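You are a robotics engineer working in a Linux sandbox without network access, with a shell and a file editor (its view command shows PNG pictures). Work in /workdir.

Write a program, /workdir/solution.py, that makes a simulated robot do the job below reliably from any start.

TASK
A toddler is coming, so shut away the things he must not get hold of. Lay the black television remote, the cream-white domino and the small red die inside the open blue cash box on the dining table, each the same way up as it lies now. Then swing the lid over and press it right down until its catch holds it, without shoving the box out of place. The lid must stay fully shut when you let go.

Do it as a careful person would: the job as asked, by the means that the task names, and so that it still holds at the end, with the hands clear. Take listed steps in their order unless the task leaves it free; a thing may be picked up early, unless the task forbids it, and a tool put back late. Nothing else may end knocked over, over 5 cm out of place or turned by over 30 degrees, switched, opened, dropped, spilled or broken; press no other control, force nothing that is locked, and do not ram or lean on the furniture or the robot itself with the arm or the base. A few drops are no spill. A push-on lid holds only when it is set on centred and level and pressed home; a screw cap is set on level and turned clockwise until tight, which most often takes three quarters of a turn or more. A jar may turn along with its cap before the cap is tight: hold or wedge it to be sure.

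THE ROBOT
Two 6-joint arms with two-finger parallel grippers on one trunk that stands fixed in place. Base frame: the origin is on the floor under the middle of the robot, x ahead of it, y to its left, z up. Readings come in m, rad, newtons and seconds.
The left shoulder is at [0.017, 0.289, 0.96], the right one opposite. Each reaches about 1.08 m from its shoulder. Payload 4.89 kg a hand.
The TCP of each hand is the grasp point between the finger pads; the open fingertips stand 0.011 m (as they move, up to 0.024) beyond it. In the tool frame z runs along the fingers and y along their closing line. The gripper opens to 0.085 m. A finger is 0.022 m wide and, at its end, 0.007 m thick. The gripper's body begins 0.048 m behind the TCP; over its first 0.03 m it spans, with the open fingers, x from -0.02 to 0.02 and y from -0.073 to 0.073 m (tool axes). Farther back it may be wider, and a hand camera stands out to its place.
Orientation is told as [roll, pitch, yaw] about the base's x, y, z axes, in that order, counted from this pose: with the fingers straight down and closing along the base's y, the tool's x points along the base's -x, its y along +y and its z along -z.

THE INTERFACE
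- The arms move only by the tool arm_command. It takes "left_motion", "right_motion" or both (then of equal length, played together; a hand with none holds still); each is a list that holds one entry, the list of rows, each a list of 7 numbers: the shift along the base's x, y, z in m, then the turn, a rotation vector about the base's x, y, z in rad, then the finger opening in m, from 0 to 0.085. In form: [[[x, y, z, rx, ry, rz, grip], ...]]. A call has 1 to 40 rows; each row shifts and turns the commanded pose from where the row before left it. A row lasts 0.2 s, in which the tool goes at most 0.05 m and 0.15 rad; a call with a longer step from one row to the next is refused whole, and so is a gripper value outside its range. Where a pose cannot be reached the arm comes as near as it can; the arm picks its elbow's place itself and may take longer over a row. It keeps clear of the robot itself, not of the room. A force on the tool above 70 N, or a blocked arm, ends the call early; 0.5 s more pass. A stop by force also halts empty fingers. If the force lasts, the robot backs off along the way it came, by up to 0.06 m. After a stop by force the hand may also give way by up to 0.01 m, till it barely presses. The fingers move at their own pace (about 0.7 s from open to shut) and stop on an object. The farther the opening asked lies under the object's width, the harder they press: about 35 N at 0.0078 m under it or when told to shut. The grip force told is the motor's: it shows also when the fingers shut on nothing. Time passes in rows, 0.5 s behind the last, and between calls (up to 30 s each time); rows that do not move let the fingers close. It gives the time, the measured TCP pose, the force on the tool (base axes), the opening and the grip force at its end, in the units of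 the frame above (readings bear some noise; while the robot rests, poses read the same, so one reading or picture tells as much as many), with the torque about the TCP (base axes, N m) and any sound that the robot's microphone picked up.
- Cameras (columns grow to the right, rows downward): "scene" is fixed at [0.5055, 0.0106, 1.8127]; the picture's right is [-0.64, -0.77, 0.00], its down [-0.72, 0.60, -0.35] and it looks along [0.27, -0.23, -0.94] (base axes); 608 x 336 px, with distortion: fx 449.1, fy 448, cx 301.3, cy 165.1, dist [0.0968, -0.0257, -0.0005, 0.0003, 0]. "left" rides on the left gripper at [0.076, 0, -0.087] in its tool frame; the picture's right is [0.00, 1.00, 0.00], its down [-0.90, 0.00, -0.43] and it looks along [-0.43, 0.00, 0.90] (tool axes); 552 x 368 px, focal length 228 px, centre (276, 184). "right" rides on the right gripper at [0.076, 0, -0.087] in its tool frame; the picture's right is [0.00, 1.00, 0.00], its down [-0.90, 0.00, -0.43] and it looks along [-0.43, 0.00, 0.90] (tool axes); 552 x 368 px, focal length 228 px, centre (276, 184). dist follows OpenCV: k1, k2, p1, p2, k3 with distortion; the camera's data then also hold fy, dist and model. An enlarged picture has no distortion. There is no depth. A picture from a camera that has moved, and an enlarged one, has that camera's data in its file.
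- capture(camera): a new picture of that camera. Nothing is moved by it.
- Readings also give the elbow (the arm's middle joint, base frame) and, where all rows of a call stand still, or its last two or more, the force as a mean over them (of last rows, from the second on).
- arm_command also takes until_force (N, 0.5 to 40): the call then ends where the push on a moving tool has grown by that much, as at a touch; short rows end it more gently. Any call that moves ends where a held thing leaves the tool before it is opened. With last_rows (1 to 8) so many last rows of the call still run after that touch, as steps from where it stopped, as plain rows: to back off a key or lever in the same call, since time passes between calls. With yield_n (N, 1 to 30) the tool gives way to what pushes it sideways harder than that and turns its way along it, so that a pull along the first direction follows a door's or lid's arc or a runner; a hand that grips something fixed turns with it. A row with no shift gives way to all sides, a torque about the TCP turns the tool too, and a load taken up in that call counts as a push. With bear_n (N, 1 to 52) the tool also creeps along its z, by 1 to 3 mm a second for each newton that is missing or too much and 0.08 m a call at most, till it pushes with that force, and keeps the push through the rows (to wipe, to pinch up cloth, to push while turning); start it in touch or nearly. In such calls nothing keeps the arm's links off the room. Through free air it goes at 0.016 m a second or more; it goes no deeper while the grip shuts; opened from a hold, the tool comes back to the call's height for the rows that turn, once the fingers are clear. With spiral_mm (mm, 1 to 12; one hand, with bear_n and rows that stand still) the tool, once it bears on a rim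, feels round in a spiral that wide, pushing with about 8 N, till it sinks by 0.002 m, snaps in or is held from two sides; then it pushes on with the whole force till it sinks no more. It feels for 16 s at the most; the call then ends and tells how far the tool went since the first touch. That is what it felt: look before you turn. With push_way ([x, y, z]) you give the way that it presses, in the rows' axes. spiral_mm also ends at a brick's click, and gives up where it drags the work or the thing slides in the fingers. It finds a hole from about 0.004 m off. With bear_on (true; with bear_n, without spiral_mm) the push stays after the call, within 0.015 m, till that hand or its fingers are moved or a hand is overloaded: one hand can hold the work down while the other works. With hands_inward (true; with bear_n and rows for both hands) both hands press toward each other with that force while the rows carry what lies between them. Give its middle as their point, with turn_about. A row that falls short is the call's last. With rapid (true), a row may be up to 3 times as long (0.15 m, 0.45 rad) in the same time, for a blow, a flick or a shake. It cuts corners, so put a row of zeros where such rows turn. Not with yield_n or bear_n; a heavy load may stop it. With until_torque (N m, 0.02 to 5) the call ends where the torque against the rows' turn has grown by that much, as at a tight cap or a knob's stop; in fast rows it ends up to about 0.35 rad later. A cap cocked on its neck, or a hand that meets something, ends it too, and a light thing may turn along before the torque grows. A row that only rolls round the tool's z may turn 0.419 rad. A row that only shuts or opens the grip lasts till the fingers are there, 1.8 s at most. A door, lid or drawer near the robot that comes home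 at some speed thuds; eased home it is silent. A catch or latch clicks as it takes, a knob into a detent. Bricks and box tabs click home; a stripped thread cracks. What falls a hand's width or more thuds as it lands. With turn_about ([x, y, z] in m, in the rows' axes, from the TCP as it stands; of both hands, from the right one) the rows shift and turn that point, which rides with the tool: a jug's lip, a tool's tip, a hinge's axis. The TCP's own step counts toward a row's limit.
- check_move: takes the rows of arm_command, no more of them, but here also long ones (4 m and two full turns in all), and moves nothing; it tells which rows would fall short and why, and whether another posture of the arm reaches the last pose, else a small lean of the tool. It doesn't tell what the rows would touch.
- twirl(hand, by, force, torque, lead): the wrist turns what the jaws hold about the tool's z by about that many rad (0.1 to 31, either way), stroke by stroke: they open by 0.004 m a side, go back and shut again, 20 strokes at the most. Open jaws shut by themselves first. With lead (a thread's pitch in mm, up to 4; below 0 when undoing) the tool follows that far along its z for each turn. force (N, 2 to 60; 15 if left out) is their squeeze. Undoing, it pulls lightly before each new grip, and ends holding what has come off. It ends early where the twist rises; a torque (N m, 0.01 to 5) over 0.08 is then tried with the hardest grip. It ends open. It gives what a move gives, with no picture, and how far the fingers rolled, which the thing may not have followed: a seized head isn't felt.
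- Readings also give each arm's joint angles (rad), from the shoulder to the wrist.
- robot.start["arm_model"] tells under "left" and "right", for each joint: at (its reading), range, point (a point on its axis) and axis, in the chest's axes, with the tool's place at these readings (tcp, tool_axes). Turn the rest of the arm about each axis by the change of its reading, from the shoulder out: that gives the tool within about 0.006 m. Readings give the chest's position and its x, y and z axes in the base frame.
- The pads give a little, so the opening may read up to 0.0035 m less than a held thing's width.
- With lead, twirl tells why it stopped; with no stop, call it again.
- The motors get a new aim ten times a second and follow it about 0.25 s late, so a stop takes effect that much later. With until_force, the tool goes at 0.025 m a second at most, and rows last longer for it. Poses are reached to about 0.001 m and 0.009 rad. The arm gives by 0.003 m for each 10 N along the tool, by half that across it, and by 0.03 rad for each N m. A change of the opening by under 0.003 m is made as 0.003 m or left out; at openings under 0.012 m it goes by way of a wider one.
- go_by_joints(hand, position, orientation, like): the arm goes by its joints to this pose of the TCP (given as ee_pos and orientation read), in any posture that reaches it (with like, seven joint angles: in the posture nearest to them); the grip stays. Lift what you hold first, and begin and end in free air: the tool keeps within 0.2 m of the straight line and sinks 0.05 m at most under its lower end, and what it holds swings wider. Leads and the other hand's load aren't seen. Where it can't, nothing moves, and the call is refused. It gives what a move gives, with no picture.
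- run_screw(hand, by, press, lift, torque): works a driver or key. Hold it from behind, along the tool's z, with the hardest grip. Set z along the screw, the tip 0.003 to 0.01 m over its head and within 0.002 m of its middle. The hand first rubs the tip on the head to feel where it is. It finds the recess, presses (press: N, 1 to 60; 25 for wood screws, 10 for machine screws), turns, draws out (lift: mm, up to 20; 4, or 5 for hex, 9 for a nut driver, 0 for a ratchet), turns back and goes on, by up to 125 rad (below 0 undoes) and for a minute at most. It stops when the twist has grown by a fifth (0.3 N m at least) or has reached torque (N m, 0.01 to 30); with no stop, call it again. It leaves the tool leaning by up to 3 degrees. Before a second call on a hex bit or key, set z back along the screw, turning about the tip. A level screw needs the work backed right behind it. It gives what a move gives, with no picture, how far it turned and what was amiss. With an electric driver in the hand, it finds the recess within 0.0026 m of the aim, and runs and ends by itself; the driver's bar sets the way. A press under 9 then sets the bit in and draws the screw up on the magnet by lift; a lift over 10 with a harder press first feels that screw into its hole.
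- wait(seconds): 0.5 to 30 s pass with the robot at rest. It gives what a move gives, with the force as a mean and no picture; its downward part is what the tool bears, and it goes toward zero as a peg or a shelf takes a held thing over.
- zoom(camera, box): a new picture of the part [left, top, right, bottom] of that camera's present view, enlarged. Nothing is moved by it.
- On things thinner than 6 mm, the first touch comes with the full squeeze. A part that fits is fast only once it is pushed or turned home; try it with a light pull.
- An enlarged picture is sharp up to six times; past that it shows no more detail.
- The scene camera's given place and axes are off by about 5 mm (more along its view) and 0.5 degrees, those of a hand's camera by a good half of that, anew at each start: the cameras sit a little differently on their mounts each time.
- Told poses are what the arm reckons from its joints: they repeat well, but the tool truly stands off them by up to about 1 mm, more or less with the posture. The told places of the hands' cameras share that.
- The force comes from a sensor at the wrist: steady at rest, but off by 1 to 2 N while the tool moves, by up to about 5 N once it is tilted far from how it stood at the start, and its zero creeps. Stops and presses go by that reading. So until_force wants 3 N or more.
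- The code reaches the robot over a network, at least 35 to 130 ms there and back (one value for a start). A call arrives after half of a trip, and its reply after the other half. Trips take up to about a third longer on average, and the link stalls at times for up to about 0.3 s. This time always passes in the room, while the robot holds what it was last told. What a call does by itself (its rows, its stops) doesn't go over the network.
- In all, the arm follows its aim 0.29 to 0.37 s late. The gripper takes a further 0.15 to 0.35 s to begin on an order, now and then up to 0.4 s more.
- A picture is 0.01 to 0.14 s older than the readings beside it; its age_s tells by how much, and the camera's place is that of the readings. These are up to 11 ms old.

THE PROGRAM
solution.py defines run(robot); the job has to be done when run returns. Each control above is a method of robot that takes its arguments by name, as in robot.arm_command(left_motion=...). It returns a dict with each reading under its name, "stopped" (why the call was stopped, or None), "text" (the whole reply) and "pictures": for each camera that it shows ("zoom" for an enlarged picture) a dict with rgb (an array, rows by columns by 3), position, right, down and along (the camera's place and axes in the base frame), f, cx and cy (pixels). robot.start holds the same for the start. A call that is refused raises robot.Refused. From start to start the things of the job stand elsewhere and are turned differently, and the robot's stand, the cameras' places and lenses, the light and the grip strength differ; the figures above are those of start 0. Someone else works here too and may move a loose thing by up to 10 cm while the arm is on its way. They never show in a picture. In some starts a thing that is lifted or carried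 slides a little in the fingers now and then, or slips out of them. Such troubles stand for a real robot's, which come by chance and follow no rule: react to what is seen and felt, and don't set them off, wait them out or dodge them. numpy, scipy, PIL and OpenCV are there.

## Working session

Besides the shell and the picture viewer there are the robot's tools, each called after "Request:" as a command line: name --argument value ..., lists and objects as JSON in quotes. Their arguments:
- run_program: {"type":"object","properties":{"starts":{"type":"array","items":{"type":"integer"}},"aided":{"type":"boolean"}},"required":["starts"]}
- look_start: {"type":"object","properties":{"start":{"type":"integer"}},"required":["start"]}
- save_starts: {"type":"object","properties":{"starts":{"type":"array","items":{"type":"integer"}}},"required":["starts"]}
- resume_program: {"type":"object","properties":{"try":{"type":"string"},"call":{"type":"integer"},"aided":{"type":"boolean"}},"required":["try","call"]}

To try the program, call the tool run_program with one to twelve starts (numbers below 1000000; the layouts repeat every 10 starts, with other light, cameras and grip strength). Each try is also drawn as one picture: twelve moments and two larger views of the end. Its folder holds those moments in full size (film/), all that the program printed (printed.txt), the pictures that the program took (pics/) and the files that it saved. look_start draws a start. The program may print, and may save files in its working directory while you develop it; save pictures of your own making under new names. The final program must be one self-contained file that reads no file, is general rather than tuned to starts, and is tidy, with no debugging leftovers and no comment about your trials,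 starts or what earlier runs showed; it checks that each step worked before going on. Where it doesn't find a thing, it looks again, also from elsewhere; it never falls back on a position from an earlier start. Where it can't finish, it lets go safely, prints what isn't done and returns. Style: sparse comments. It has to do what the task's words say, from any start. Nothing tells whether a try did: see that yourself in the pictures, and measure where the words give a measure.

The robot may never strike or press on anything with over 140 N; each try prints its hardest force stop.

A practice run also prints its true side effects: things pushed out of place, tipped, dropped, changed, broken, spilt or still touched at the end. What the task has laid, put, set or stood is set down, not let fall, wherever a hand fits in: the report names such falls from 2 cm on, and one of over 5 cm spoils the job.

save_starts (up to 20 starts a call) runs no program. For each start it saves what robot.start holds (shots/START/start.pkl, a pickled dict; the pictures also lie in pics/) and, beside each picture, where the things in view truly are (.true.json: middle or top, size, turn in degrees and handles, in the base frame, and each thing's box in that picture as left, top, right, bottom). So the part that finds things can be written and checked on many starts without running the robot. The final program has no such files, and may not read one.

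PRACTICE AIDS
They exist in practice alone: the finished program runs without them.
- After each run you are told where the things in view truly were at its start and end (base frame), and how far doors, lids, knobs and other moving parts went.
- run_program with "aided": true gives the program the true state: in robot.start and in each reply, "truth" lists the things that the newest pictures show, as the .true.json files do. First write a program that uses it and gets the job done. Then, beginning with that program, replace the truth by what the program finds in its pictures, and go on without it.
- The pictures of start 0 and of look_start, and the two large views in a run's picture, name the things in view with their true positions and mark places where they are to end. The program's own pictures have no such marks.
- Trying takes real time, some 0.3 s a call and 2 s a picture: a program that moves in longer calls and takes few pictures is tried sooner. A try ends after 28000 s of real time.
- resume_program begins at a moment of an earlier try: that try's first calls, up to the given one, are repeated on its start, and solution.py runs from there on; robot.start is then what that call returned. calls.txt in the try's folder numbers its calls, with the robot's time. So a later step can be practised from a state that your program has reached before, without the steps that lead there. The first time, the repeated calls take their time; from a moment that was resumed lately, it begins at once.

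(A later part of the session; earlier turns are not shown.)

View /workdir/v/a.png

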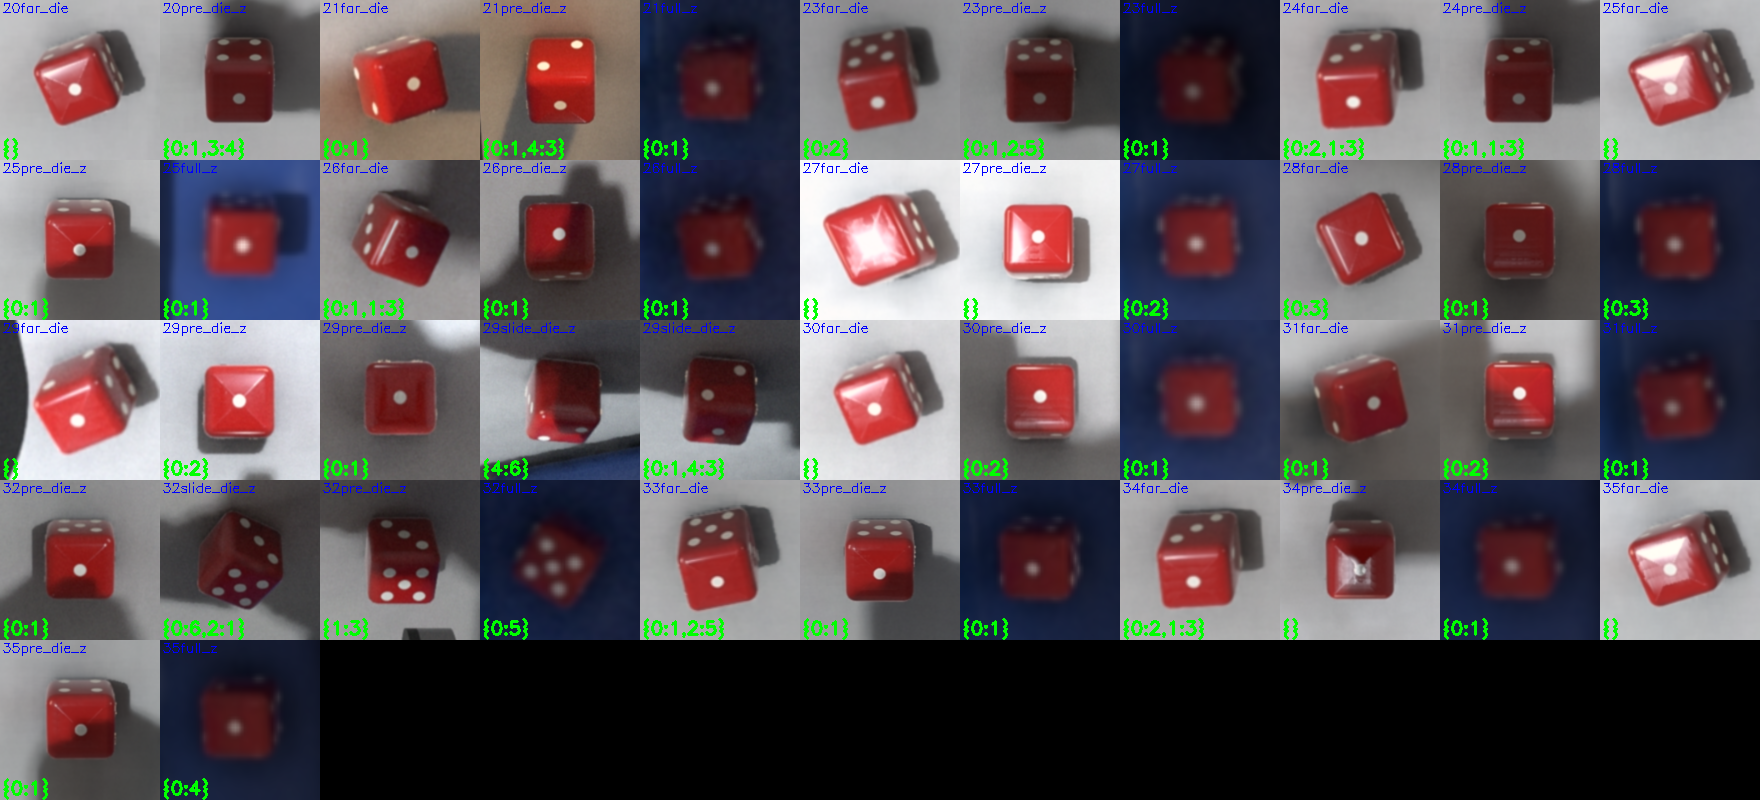

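```bash
cd /workdir && wc -l src/*.py && cat src/a_geom.py
```

```text
  284 src/a_geom.py
  297 src/b_plan.py
  346 src/c_vision.py
   77 src/d_hand.py
   30 src/dev0.py
  110 src/dev1.py
   31 src/dev2.py
 1175 total
"""Shut the remote, the domino and the die away in the cash box."""
from dataclasses import dataclass, replace
from functools import lru_cache
from itertools import product

import cv2
import numpy as np
from scipy.optimize import minimize
from scipy.spatial.transform import Rotation

SIZES = {"remote": (0.18, 0.046, 0.018), "domino": (0.048, 0.024, 0.009), "die": (0.016, 0.016, 0.016)}

# The cash box in its own frame: origin under its middle, x along the hinge, y toward the lock.
BOX_HALF = np.array([0.125, 0.084])
INNER_HALF = np.array([0.1215, 0.0805])
RIM, FLOOR = 0.053, 0.004
HINGE = np.array([0.0, -0.086, 0.054])
LID_LENGTH, LID_THICK = 0.170, 0.028
LID_OPEN = np.radians(105)

BOWL_RADIUS, BOWL_MIDDLE = 0.13, 0.088
CHAIR_GAP, CHAIR_RISE = 0.04, 0.105
TABLE_REACH = 0.5

DOWN = np.diag([-1.0, 1.0, -1.0])
UP = np.array([0.0, 0.0, 1.0])
FACES = np.array([[0, 0, 1], [1, 0, 0], [0, 1, 0], [-1, 0, 0], [0, -1, 0], [0, 0, -1]])
PAD_HALF = 0.011
WIDE = 0.085
LINK_RADII = np.repeat([0.052, 0.058, 0.064], [5, 1, 8])
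APPROACH, OVER_RIM, RELEASE = 0.075, 0.072, 0.008


class Trouble(Exception):
    """A step did not go as planned."""


# ---------------------------------------------------------------- geometry

def turn(vector):
    return Rotation.from_rotvec(vector).as_matrix()


def about(axis, angle):
    return turn(np.multiply.outer(angle, np.eye(3)[axis]))


def wrap(angle, period=2 * np.pi):
    return (angle + period / 2) % period - period / 2


def unit(vector):
    return vector / (np.linalg.norm(vector, axis=-1, keepdims=True) + 1e-12)


def axes_of(pose):
    """Tool axes of poses given as x, y, z, lean about x, lean about y, yaw."""
    pose = np.asarray(pose, float)
    return turn(pose[..., 3:] * [1, 1, 0]) @ about(2, pose[..., 5]) @ DOWN


def pose_of(place, axes):
    along = axes[..., 2]
    lean = unit(np.cross(-UP, along)) * np.arccos(np.clip(-along[..., 2:], -1, 1))
    flat = turn(-lean) @ axes @ DOWN
    yaw = np.arctan2(flat[..., 1:2, 0], flat[..., 0:1, 0])
    return np.concatenate([place, lean[..., :2], yaw], axis=-1)


def shifted(pose, shift):
    shift = np.asarray(shift, float)
    return pose + np.concatenate([shift, np.zeros_like(shift)], axis=-1)


def flat_grid(radius, step):
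    span = np.arange(-round(radius / step), round(radius / step) + 1) * step
    return np.stack(np.meshgrid(span, span, [0]), axis=-1)[:, :, 0]


def corners(low, high):
    return np.array([[x, y, z] for z in (low[2], high[2])
                     for x, y in ((low[0], low[1]), (high[0], low[1]), (high[0], high[1]), (low[0], high[1]))])


@dataclass
class Solid:
    middle: np.ndarray
    axes: np.ndarray
    half: np.ndarray
    radius: float = 0.0

    def distance(self, points):
        x, y, z = np.abs(self.axes.T @ (points - self.middle).reshape(-1, 3).T) - self.half[:, None]
        outside = np.sqrt(np.maximum(x, 0) ** 2 + np.maximum(y, 0) ** 2 + np.maximum(z, 0) ** 2)
        inside = np.minimum(np.maximum(np.maximum(x, y), z), 0)
        return (outside + inside - self.radius).reshape(points.shape[:-1])


def block(origin, axes, low, high):
    low, high = np.array(low, float), np.array(high, float)
    return Solid(origin + axes @ (low + high) / 2, axes, (high - low) / 2)


@dataclass
class Thing:
    name: str
    foot: np.ndarray
    yaw: float
    size: tuple

    def solid(self):
        length, width, height = self.size
        return block(self.foot, about(2, self.yaw), (-length / 2, -width / 2, 0), (length / 2, width / 2, height))

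    @property
    def long(self):
        return self.size[0] > WIDE

    @property
    def period(self):
        return np.pi if self.size[0] > self.size[1] else np.pi / 2

    def balls(self):
        """Balls (x, y, z, radius) that fill the thing, in its own frame."""
        radius = min(self.size) / 2 * (0.5 if self.name == "die" else 1.0)
        spans = [np.linspace(-s / 2 + radius, s / 2 - radius, int(np.ceil((s - 2 * radius) / 0.016 - 1e-6)) + 1)
                 for s in self.size]
        middles = np.stack(np.meshgrid(*spans), axis=-1).reshape(-1, 3) + UP * self.size[2] / 2
        return np.c_[middles, np.full(len(middles), radius * 1.2)]


@dataclass
class Box:
    foot: np.ndarray
    yaw: float
    lid: float = LID_OPEN

    @property
    def axes(self):
        return about(2, self.yaw)

    def to_room(self, local):
        return self.foot + np.asarray(local, float) @ self.axes.T

    def to_local(self, points):
        return (points - self.foot) @ self.axes

    def covers(self, points):
        return np.all(np.abs(self.to_local(points)[..., :2]) < BOX_HALF, axis=-1)

    def walls(self):
        (x, y), (inner_x, inner_y) = BOX_HALF, INNER_HALF
        spans = [((-x, -y), (x, -inner_y)), ((-x, inner_y), (x, y)), ((-x, -y), (-inner_x, y)), ((inner_x, -y), (x, y))]
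        return [block(self.foot, self.axes, (*low, 0), (*high, RIM)) for low, high in spans]

    def lid_solids(self):
        hinge, axes = self.to_room(HINGE), self.axes @ about(0, self.lid)
        return [block(hinge, axes, (-BOX_HALF[0], 0, 0), (BOX_HALF[0], LID_LENGTH + 0.005, LID_THICK)),
                block(hinge, axes, (-0.058, 0.078, 0), (0.058, 0.094, LID_THICK + 0.017))]


class World:
    """What is known of the table and of all that stands on and around it."""

    def __init__(self, box):
        self.box = box
        self.things = {}
        self.edge = None
        self.bowl = None

    @property
    def table(self):
        return self.box.foot[2]

    def support(self, points):
        return self.table + FLOOR * self.box.covers(points)

    def inland(self, points):
        """How far points lie inside the table's near edge."""
        direction, offset = self.edge
        return points @ direction - offset

    def surroundings(self):
        solids = []
        if self.bowl is not None:
            solids.append(Solid(self.bowl + UP * BOWL_MIDDLE, np.eye(3), np.zeros(3), BOWL_RADIUS))
        if self.edge is not None:
            direction, offset = self.edge
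            axes = np.c_[direction, np.cross(UP, direction), UP]
            solids.append(block(direction * offset, axes, (-0.12, -2, 0), (-CHAIR_GAP, 2, self.table + CHAIR_RISE)))
        return solids

    def solids(self, without=None):
        things = [thing.solid() for name, thing in self.things.items() if name != without]
        return self.box.walls() + self.box.lid_solids() + self.surroundings() + things


# ---------------------------------------------------------------- the arm's shape and reach

def tip_reach(opening):
    """How far the fingertips stand beyond the TCP."""
    return np.sqrt(0.0575 ** 2 - (opening / 2 - 0.0057) ** 2) - 0.033


def hand_balls(opening, camera):
    """Balls (x, y, z, radius, may touch the floor) that cover the gripper and its camera, in the tool frame."""
    tip, face = tip_reach(opening), opening / 2
    swing = 0.57 - np.arcsin((face - 0.0057) / 0.0575)
    crank = (0.0306 + 0.0318 * np.cos(swing), -0.0835 + 0.0318 * np.sin(swing))
    root, knuckle = (face + 0.007, tip - 0.045), (face + 0.0255, tip - 0.051)
    bars = [((face + 0.0035, tip - 0.003), (face + 0.0035, tip - 0.003), 1, 0.0035, 0.012),
            ((face + 0.0065, tip - 0.012), (face + 0.0065, tip - 0.034), 3, 0.0065, 0.012),
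            (root, knuckle, 2, 0.008, 0.015), (knuckle, crank, 5, 0.007, 0.013),
            (root, (0.0132, -0.0775), 4, 0.007, 0.0195)]
    balls = [(sx * (half - radius), sy * y, z, radius) for start, end, count, radius, half in bars
             for y, z in np.linspace(start, end, count) for sx in (-1, 1) for sy in (-1, 1)]
    balls += [(0, 0, -0.068, 0.021), (0, 0.024, -0.085, 0.021), (0, -0.024, -0.085, 0.021)]
    balls += [(0.026 * np.cos(a), 0.026 * np.sin(a), -0.111, 0.014) for a in np.arange(8) * np.pi / 4]
    balls += [(0, 0, z, 0.041) for z in np.arange(-0.135, -0.22, -0.025)]
    balls += [(camera[0] + 0.006, camera[1] + y, camera[2] - 0.011, 0.02) for y in (-0.012, 0.012)]
    balls = np.array(balls + [(0.05, 0, -0.118, 0.012)])
    return np.c_[balls, balls[:, 2] > tip - 0.036]


class Arm:
    """Link places and joint margins of one arm, for many poses at once."""

    def __init__(self, start, hand):
        model = start["arm_model"][hand]
        points, tcp = np.array(model["point"]), np.array(model["tcp"])
        across, along = np.array(model["axis"][1]), np.array(model["tool_axes"])[:, 2]
        flat = points - np.outer(points @ across, across)
        self.base = points[0] + start["chest position"]
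        self.upper, self.fore = np.linalg.norm(flat[3] - flat[1]), np.linalg.norm(flat[4] - flat[3])
        self.hand_length = abs((tcp - points[5]) @ along)
        wrist = tcp - unit(tcp - points[6]) * self.hand_length
        self.wrist_length = np.linalg.norm(wrist - points[5])
        self.offset = (wrist - points[0]) @ across
        axes = Rotation.from_euler("xyz", start[hand + "_orientation"]).as_matrix() @ DOWN
        view = start["pictures"][hand]
        self.camera = (view["position"] - np.array(start[hand + "_ee_pos"])) @ axes
        self.camera_axes = axes.T @ np.c_[view["right"], view["down"], view["along"]]

    def posture(self, poses):
        """For each pose: middles of balls along wrist and forearm, how far it overstrains the arm, and its yaw
        counted the way that the last joint can turn."""
        axes = axes_of(poses)
        along = axes[:, :, 2]
        wrist = poses[:, :3] - self.hand_length * along
        x, y = (wrist - self.base)[:, :2].T
        bearing = np.arctan2(y, x) - np.arcsin(np.clip(self.offset / np.hypot(x, y), -1, 1))
        outward = np.c_[np.cos(bearing), np.sin(bearing), 0 * x]
        across = np.cross(UP, outward)
        link = unit(np.cross(along, across))
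        knee = wrist - self.wrist_length * link
        reach, rise = ((knee - self.base) * outward).sum(1), knee[:, 2] - self.base[2]
        span = np.hypot(reach, rise)
        cosine = (self.upper ** 2 + span ** 2 - self.fore ** 2) / (2 * self.upper * span)
        slope = (np.arctan2(rise, reach) + np.arccos(np.clip(cosine, -1, 1)))[:, None]
        elbow = self.base + self.upper * (outward * np.cos(slope) + UP * np.sin(slope))
        cuff = knee - self.offset * across
        roll = np.arctan2((axes[:, :, 1] * link).sum(1), (axes[:, :, 1] * np.cross(link, along)).sum(1))
        strain = np.maximum(span - (self.upper + self.fore - 0.01), 0) + np.maximum(0.35 - span, 0)
        strain += 0.1 * (np.maximum(np.abs(roll) - 2.85, 0) + np.maximum(np.abs((along * across).sum(1)) - 0.85, 0))
        links = [wrist, (wrist + knee) / 2, knee - 0.018 * link, *np.linspace(knee, cuff, 5)[1:],
                 *np.linspace(cuff, elbow, 15)[1:8]]
        return np.stack(links, axis=1), strain, bearing - roll + wrap(poses[:, 5] - bearing + roll)

    def unwound(self, poses):
        poses = np.array(poses, float)
        poses[..., 5] = self.posture(poses.reshape(-1, 6))[2].reshape(poses.shape[:-1])
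        return poses

    def judge(self, poses, balls, solids, floor, touching=False):
        """Clearance and strain of each pose. With touching, the fingertips and their load may meet the floor."""
        links, strain, _ = self.posture(poses)
        points = np.concatenate([poses[:, None, :3] + balls[:, :3] @ axes_of(poses).transpose(0, 2, 1), links], axis=1)
        radii = np.r_[balls[:, 3], LINK_RADII]
        gaps = points[..., 2] - floor
        if touching:
            gaps[:, np.flatnonzero(balls[:, 4])] = 1.0
        for solid in solids:
            gaps = np.minimum(gaps, solid.distance(points))
        return (gaps - radii).min(1), strain
```

```bash
cd /workdir && cat src/b_plan.py
```

```text
# ---------------------------------------------------------------- planning

def shortfall(clearance, wanted):
    return np.maximum(1 - clearance / wanted, 0) ** 2


def line(start, end, step=0.015):
    count = int(np.ceil(max(np.linalg.norm((end - start)[:3]), 0.15 * np.linalg.norm((end - start)[3:])) / step))
    return np.linspace(start, end, max(count, 1) + 1)


def find_path(arm, world, start, goal, balls, without=None):
    """Waypoints from start to goal, clear of everything; a load is kept low and over the table."""
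    solids, loaded = world.solids(without), without is not None
    start, goal = arm.unwound([start, goal])
    ends, end_strain = arm.judge(np.array([start, goal]), balls, solids, world.table)
    needed, allowed = min(0.01, ends.min() - 0.002), end_strain.max() + 0.004

    def rate(vias):
        stops = [start, *vias, goal]
        legs = [line(a, b) for a, b in zip(stops, stops[1:])]
        poses = np.concatenate(legs)
        clearance, strain = arm.judge(poses, balls, solids, world.table)
        steps = np.diff(stops, axis=0)
        cost = np.linalg.norm(steps[:, :3], axis=1).sum() + 0.12 * np.linalg.norm(steps[:, 3:], axis=1).sum()
        cost += 0.1 * shortfall(clearance, 0.03).sum() + 8 * np.maximum(0.02 - clearance.min(), 0) + 30 * strain.max()
        if loaded:
            cost += 4 * poses[:, 2].max() + 30 * max(0.03 - world.inland(poses[:, :3]).min(), 0)
        good = clearance.min() >= needed and strain.max() <= allowed
        return cost + 3 * (not good), good, clearance.min()

    _, good, clearance = rate([])
    if good and clearance >= min(0.025, ends.min() - 0.002):
        return [goal]

    thirds = np.linspace(start, goal, 4)[1:3]
    outward = unit((thirds[:, :3] - arm.base) * [1, 1, 0])
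    seeds = []
    for share in (0.1, 0.3):
        for rise in (0.0, 0.1, 0.15, 0.3):
            for back in (0.0, 0.08, 0.16, 0.22):
                for lean in (0.0, 0.4):
                    vias = np.array([start + share * (goal - start), goal + share * (start - goal)])
                    vias[:, 2] = np.maximum(vias[:, 2], world.table + rise)
                    vias[:, :3] -= back * outward
                    vias[:, 3:5] += lean * np.cross(outward, UP)[:, :2]
                    seeds.append(vias)
    random = np.random.default_rng(0)
    spread = np.array([0.03, 0.03, 0.03, 0.15, 0.15, 0.4])
    pool = sorted(((rate(vias), vias) for vias in seeds), key=lambda entry: entry[0])
    for lineages, tries in ((pool[:4], 80), (None, 300)):
        results = []
        for rating, vias in lineages or pool[:1]:
            for _ in range(tries):
                other = vias + spread * random.normal(size=(2, 6)) * (random.random((2, 6)) < 0.4) * random.uniform(0.1, 1.3)
                other_rating = rate(other)
                if other_rating < rating:
                    rating, vias = other_rating, other
            results.append((rating, vias))
        pool = sorted(results, key=lambda entry: entry[0])
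    (_, good, _), vias = pool[0]
    if not good:
        raise Trouble("no free path")
    return [*vias, goal]


@dataclass
class Grasp:
    """The tool's place and axes in the held thing's frame; way is the direction out, in the room."""
    place: np.ndarray
    axes: np.ndarray
    width: float
    opening: float
    gap: float
    kind: tuple
    way: np.ndarray = None
    cost: float = 0.0

    def holding(self, foot, yaw):
        axes = about(2, yaw)
        return pose_of(foot + axes @ self.place, axes @ self.axes)

    def load(self, thing):
        balls = thing.balls()
        return np.c_[(balls[:, :3] - self.place) @ self.axes, balls[:, 3], np.ones(len(balls))]


def side_grasp(thing, quarter, tilt, slide, slack):
    """Pads flat on two opposite sides, the tool tilted about the closing line."""
    width, height = thing.size[1 - quarter % 2], thing.size[2]
    gap = min(height / 5, 0.004)
    leaning = about(1, tilt) @ DOWN
    across, back = np.meshgrid(np.linspace(-PAD_HALF, PAD_HALF, 23), np.linspace(0, 0.03, 31))
    pad = np.c_[across.ravel(), 0 * back.ravel(), tip_reach(width) - back.ravel()] @ leaning.T
    rise = gap - pad[:, 2].min()
    touch = pad[pad[:, 2] + rise < height, 0].mean()
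    heading = about(2, quarter * np.pi / 2)
    return Grasp(heading @ [slide - touch, 0, rise], heading @ leaning, width, width + slack, gap, (width, tilt, slide))


def find_grasps(arm, world, thing):
    solids = world.solids(thing.name)
    away = world.box.axes @ [0, -1.0, 0]
    grasps = []
    for quarter, tilt, slide, slack in product(
            (0, 2) if thing.long else range(4), np.radians(np.arange(-45, 46, 5)),
            (0, -0.015, 0.015, -0.03, 0.03) if thing.long else (0,), (0.018, 0.01)):
        grasp = side_grasp(thing, quarter, tilt, slide, slack)
        pose = grasp.holding(thing.foot, thing.yaw)
        backward = -axes_of(pose)[:, 2]
        ways = unit(np.array([backward + UP, UP, backward, backward + 0.5 * away]))
        poses = shifted(pose, ways[:, None] * np.linspace(0, APPROACH, 4)[:, None]).reshape(-1, 6)
        balls = np.r_[hand_balls(grasp.opening, arm.camera), grasp.load(thing)]
        clearance, strain = (values.reshape(4, 4) for values in
                             arm.judge(poses, balls, solids, world.support(thing.foot), touching=True))
        costs = 2 * shortfall(clearance, 0.025).mean(1) + 8 * shortfall(clearance.min(1), 0.02) + 0.02 * np.arange(4)
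        costs[(strain.max(1) > 0) | (clearance.min(1) < 0.002)] = np.inf
        cost = costs.min() + 1.2 * tilt ** 2 + 0.04 * pose[5] ** 2 + 40 * abs(slide) + 0.7 * (slack < 0.012)
        if cost < np.inf:
            grasps.append(replace(grasp, way=ways[costs.argmin()], cost=cost))
    return sorted(grasps, key=lambda grasp: grasp.cost)


def room_round(thing, feet, yaws, solids):
    """How far the thing would be from the nearest solid in each of these places."""
    balls = thing.balls()
    points = feet[:, None] + balls[:, :3] @ about(2, yaws).transpose(0, 2, 1)
    return np.min([(solid.distance(points) - balls[:, 3]).min(1) for solid in solids], axis=0)


def rate_spots(world, thing, spots):
    """Feet, yaws and crowding costs of spots on the box's floor, given as x, y and yaw in the box's frame."""
    box = world.box
    feet, yaws = box.to_room(np.c_[spots[:, :2], np.full(len(spots), FLOOR)]), spots[:, 2] + box.yaw
    room = room_round(thing, feet, yaws, world.solids(thing.name))
    costs = 4 * shortfall(room, 0.018) + 1000 * np.maximum(0.003 - room, 0)
    # The remote goes lengthwise toward the hinge, which leaves the others a strip along the front.
    return feet, yaws, costs + thing.long * 40 * np.maximum(spots[:, 1] + 0.01, 0)


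def free_spots(world, thing):
    xs = np.arange(-0.02, 0.021, 0.005) if thing.long else np.arange(-0.1, 0.101, 0.01)
    yaws = np.radians([0, 180] if thing.long else np.arange(0, 360, 15))
    spots = np.stack(np.meshgrid(xs, np.arange(-0.06, 0.061, 0.008), yaws), axis=-1).reshape(-1, 3)
    feet, yaws, costs = rate_spots(world, thing, spots)
    return [values[costs < 6] for values in (spots, feet, yaws, costs)]


def find_slot(arm, world, thing, grasp, free):
    """The best place in the box for this grasp, as cost and the thing as it would lie there."""
    balls, solids = hand_balls(grasp.width + RELEASE, arm.camera), world.solids(thing.name)

    def add_reach(feet, yaws, costs):
        poses = grasp.holding(feet, yaws)
        near = np.flatnonzero(arm.posture(poses)[1] + arm.posture(shifted(poses, UP * OVER_RIM))[1] == 0)
        totals = np.full(len(poses), np.inf)
        if len(near):
            clearance = arm.judge(poses[near], balls, solids, feet[0, 2], touching=True)[0]
            totals[near] = costs[near] + 6 * shortfall(clearance, 0.016) + 1000 * np.maximum(0.002 - clearance, 0)
        return totals + 0.04 * poses[:, 5] ** 2

    spots, *rating = free
    if not len(spots):
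        return np.inf, None
    costs = add_reach(*rating)
    random = np.random.default_rng(0)
    for scale in (1.0, 0.6, 0.3):
        spots = np.repeat(spots[costs.argsort()[:6]], 30, axis=0)
        spots[1:] += scale * random.normal(size=spots[1:].shape) * [0.004, 0.003, 0.1 * (not thing.long)]
        feet, yaws, costs = rate_spots(world, thing, spots)
        costs = add_reach(feet, yaws, costs)
    best = costs.argmin()
    return (costs[best], replace(thing, foot=feet[best], yaw=yaws[best])) if costs[best] < 9 else (np.inf, None)


def choose_grasp(arm, world, thing):
    """Cost and grasp that are best for both taking the thing and laying it in the box."""
    free = free_spots(world, thing)
    slot_costs, best_cost, best = {}, np.inf, None
    for grasp in find_grasps(arm, world, thing):
        if grasp.cost >= best_cost:
            break
        if grasp.kind not in slot_costs:
            slot_costs[grasp.kind] = find_slot(arm, world, thing, grasp, free)[0]
        if grasp.cost + slot_costs[grasp.kind] < best_cost:
            best_cost, best = grasp.cost + slot_costs[grasp.kind], grasp
    return best_cost, best


def fingertip_pose(point, heading, lean, flip):
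    """The pose that puts the lowest edge of the shut fingertips on the point, pointing down and along the heading."""
    axes = about(2, heading) @ about(1, -lean) @ about(2, flip) @ DOWN
    tips = np.array([[x, 0, tip_reach(0)] for x in (-PAD_HALF, PAD_HALF)]) @ axes.T
    return pose_of(point - tips[tips[:, 2].argmin()], axes)


def choose_fingertip(arm, world, points, shift, solids):
    """A free pose, or None, for bearing on one of the points from above and moving on by the shift."""
    poses = np.array([fingertip_pose(*choice) for choice in product(
        points, np.radians(np.arange(0, 360, 15)), np.radians([10, 20, 30, 40, 50]), (0, np.pi))])
    backward = unit(0.3 * UP - axes_of(poses)[:, :, 2]) * 0.05
    moves = [0 * backward + shift * k / 3 for k in range(4)] + [backward, backward + shift]
    judged = [arm.judge(shifted(poses, move), hand_balls(0, arm.camera), solids, world.table, touching=True)
              for move in moves]
    clearance, strain = np.min([j[0] for j in judged], axis=0), np.max([j[1] for j in judged], axis=0)
    costs = 5 * shortfall(clearance, 0.03) + (poses[:, 3:5] ** 2).sum(1) + 0.05 * poses[:, 5] ** 2
    costs[(strain > 0) | (clearance < 0.003)] = np.inf
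    best = costs.argmin()
    return (poses[best], backward[best]) if costs[best] < np.inf else None


def choose_slide(arm, world, thing, cost_now):
    """Fingertip pose, way back and shift that draw a cramped thing into the open, or None if that gains little."""
    solids = world.solids(thing.name)
    options = []
    for heading, distance in product(np.radians(np.arange(0, 360, 22.5)), (0.04, 0.07, 0.1)):
        shift = about(2, heading) @ [distance, 0, 0]
        feet = thing.foot + np.outer(np.linspace(0, 1, 12), shift)
        room = room_round(thing, feet, np.full(len(feet), thing.yaw), solids)
        if room.min() >= min(0.01, room[0] - 0.001) and world.inland(feet[-1]) > 0.02 + thing.size[0] / 2:
            column = feet[-1] + np.outer([0.03, 0.08, 0.14, 0.2], UP)
            space = min(0.11, *(solid.distance(column).min() for solid in solids))
            beyond = max(np.linalg.norm((feet[-1] - arm.base)[:2]) - 0.88, 0)
            options.append((0.15 * distance + beyond - space, shift))
    # On the remote the fingertip must stay off the row of keys.
    spots = [(x, y) for x in (-0.0165, 0.0165) for y in (-0.015, 0.015)] if thing.long else [(0, 0)]
    points = [thing.foot + about(2, thing.yaw) @ [x, y, thing.size[2]] for x, y in spots]
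    for _, shift in sorted(options, key=lambda option: option[0])[:5]:
        if choose_grasp(arm, world, replace(thing, foot=thing.foot + shift))[0] < cost_now - 1.5:
            fingertip = choose_fingertip(arm, world, points, shift, solids)
            if fingertip:
                return (*fingertip, shift)
    return None


def lid_swing(box, along, pitch, last_roll, flip):
    """Poses and openings that keep the lid's edge between the fingers until it is nearly down."""
    poses, openings = [], []

    def add(angle, depth, shift=(0, 0, 0)):
        roll = np.interp(angle, np.radians([15, 85]), [last_roll, 0])
        skew = roll + angle - np.pi / 2
        opening = np.clip((LID_THICK + 0.022 * abs(np.sin(skew))) / np.cos(skew) + 0.018, 0.048, WIDE)
        frame = about(0, -roll)
        edge = HINGE + about(0, angle) @ [along, LID_LENGTH, 0]
        tip = tip_reach(opening)
        deepest = tip * np.cos(pitch) + PAD_HALF * abs(np.sin(pitch))
        slack = np.interp(angle, np.radians([50, 90]), [0, 0.007])
        place = edge + frame @ [tip * np.sin(pitch), slack - opening / 2, deepest - depth] + shift
        poses.append(pose_of(box.to_room(place), box.axes @ frame @ about(1, pitch) @ about(2, flip) @ DOWN))
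        openings.append(opening)

    last_depth = 0.016
    last_angle = np.arcsin((last_depth * np.cos(last_roll) + 0.007 * np.sin(last_roll) + 0.005) / LID_LENGTH)
    add(box.lid, -0.04)
    for angle in np.linspace(box.lid, last_angle, 36):
        add(angle, np.interp(angle, [last_angle, 0.4], [last_depth, 0.022]))
    for shift in np.linspace(0.003, 0.024, 8):
        add(last_angle, last_depth, (0, shift, 0))
    add(last_angle, last_depth, (0, 0.035, 0.07))
    return np.array(poses), np.array(openings)


def choose_lid_swing(arm, world):
    box = world.box
    side = np.sign(box.to_local(arm.base)[0])
    solids = world.surroundings() + [thing.solid() for thing in world.things.values()]
    best_cost, best = np.inf, None
    for along in (0.08, 0.095):
        for pitch in np.radians([10, 20, 30, 40]):
            for last_roll in np.radians([32, 40]):
                for flip in (0, np.pi):
                    poses, openings = lid_swing(box, side * along, side * pitch, last_roll, flip)
                    clearance, strain = arm.judge(poses, hand_balls(WIDE, arm.camera), solids, world.table)
                    cost = 5 * shortfall(clearance.min(), 0.025) + pitch ** 2 - 2 * last_roll + 5 * along
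                    if strain.max() == 0 and clearance.min() > 0.005 and cost < best_cost:
                        best_cost, best = cost, (poses, openings)
    if best is None:
        raise Trouble("the lid is out of reach")
    return best


def choose_view(arm, world, target, eye, opening):
    """A free pose whose camera looks at the target from as near to the eye as can be."""
    grid = np.stack(np.meshgrid(*[np.linspace(-0.12, 0.12, 7)] * 2, [-0.04, 0, 0.04]), axis=-1).reshape(-1, 3)
    eyes = eye + grid
    along = unit(target - eyes)
    right = unit(np.cross((target - eye) * [1, 1, 0], along))
    axes = np.stack([right, np.cross(along, right), along], axis=-1) @ about(0, 0.1) @ arm.camera_axes.T
    poses = pose_of(eyes - axes @ arm.camera, axes)
    clearance, strain = arm.judge(poses, hand_balls(opening, arm.camera), world.solids(), world.table)
    costs = np.linalg.norm(grid, axis=1) + ((strain > 0) | (clearance < 0.03))
    if costs.min() >= 1:
        raise Trouble("no place to look from")
    return poses[costs.argmin()]
```

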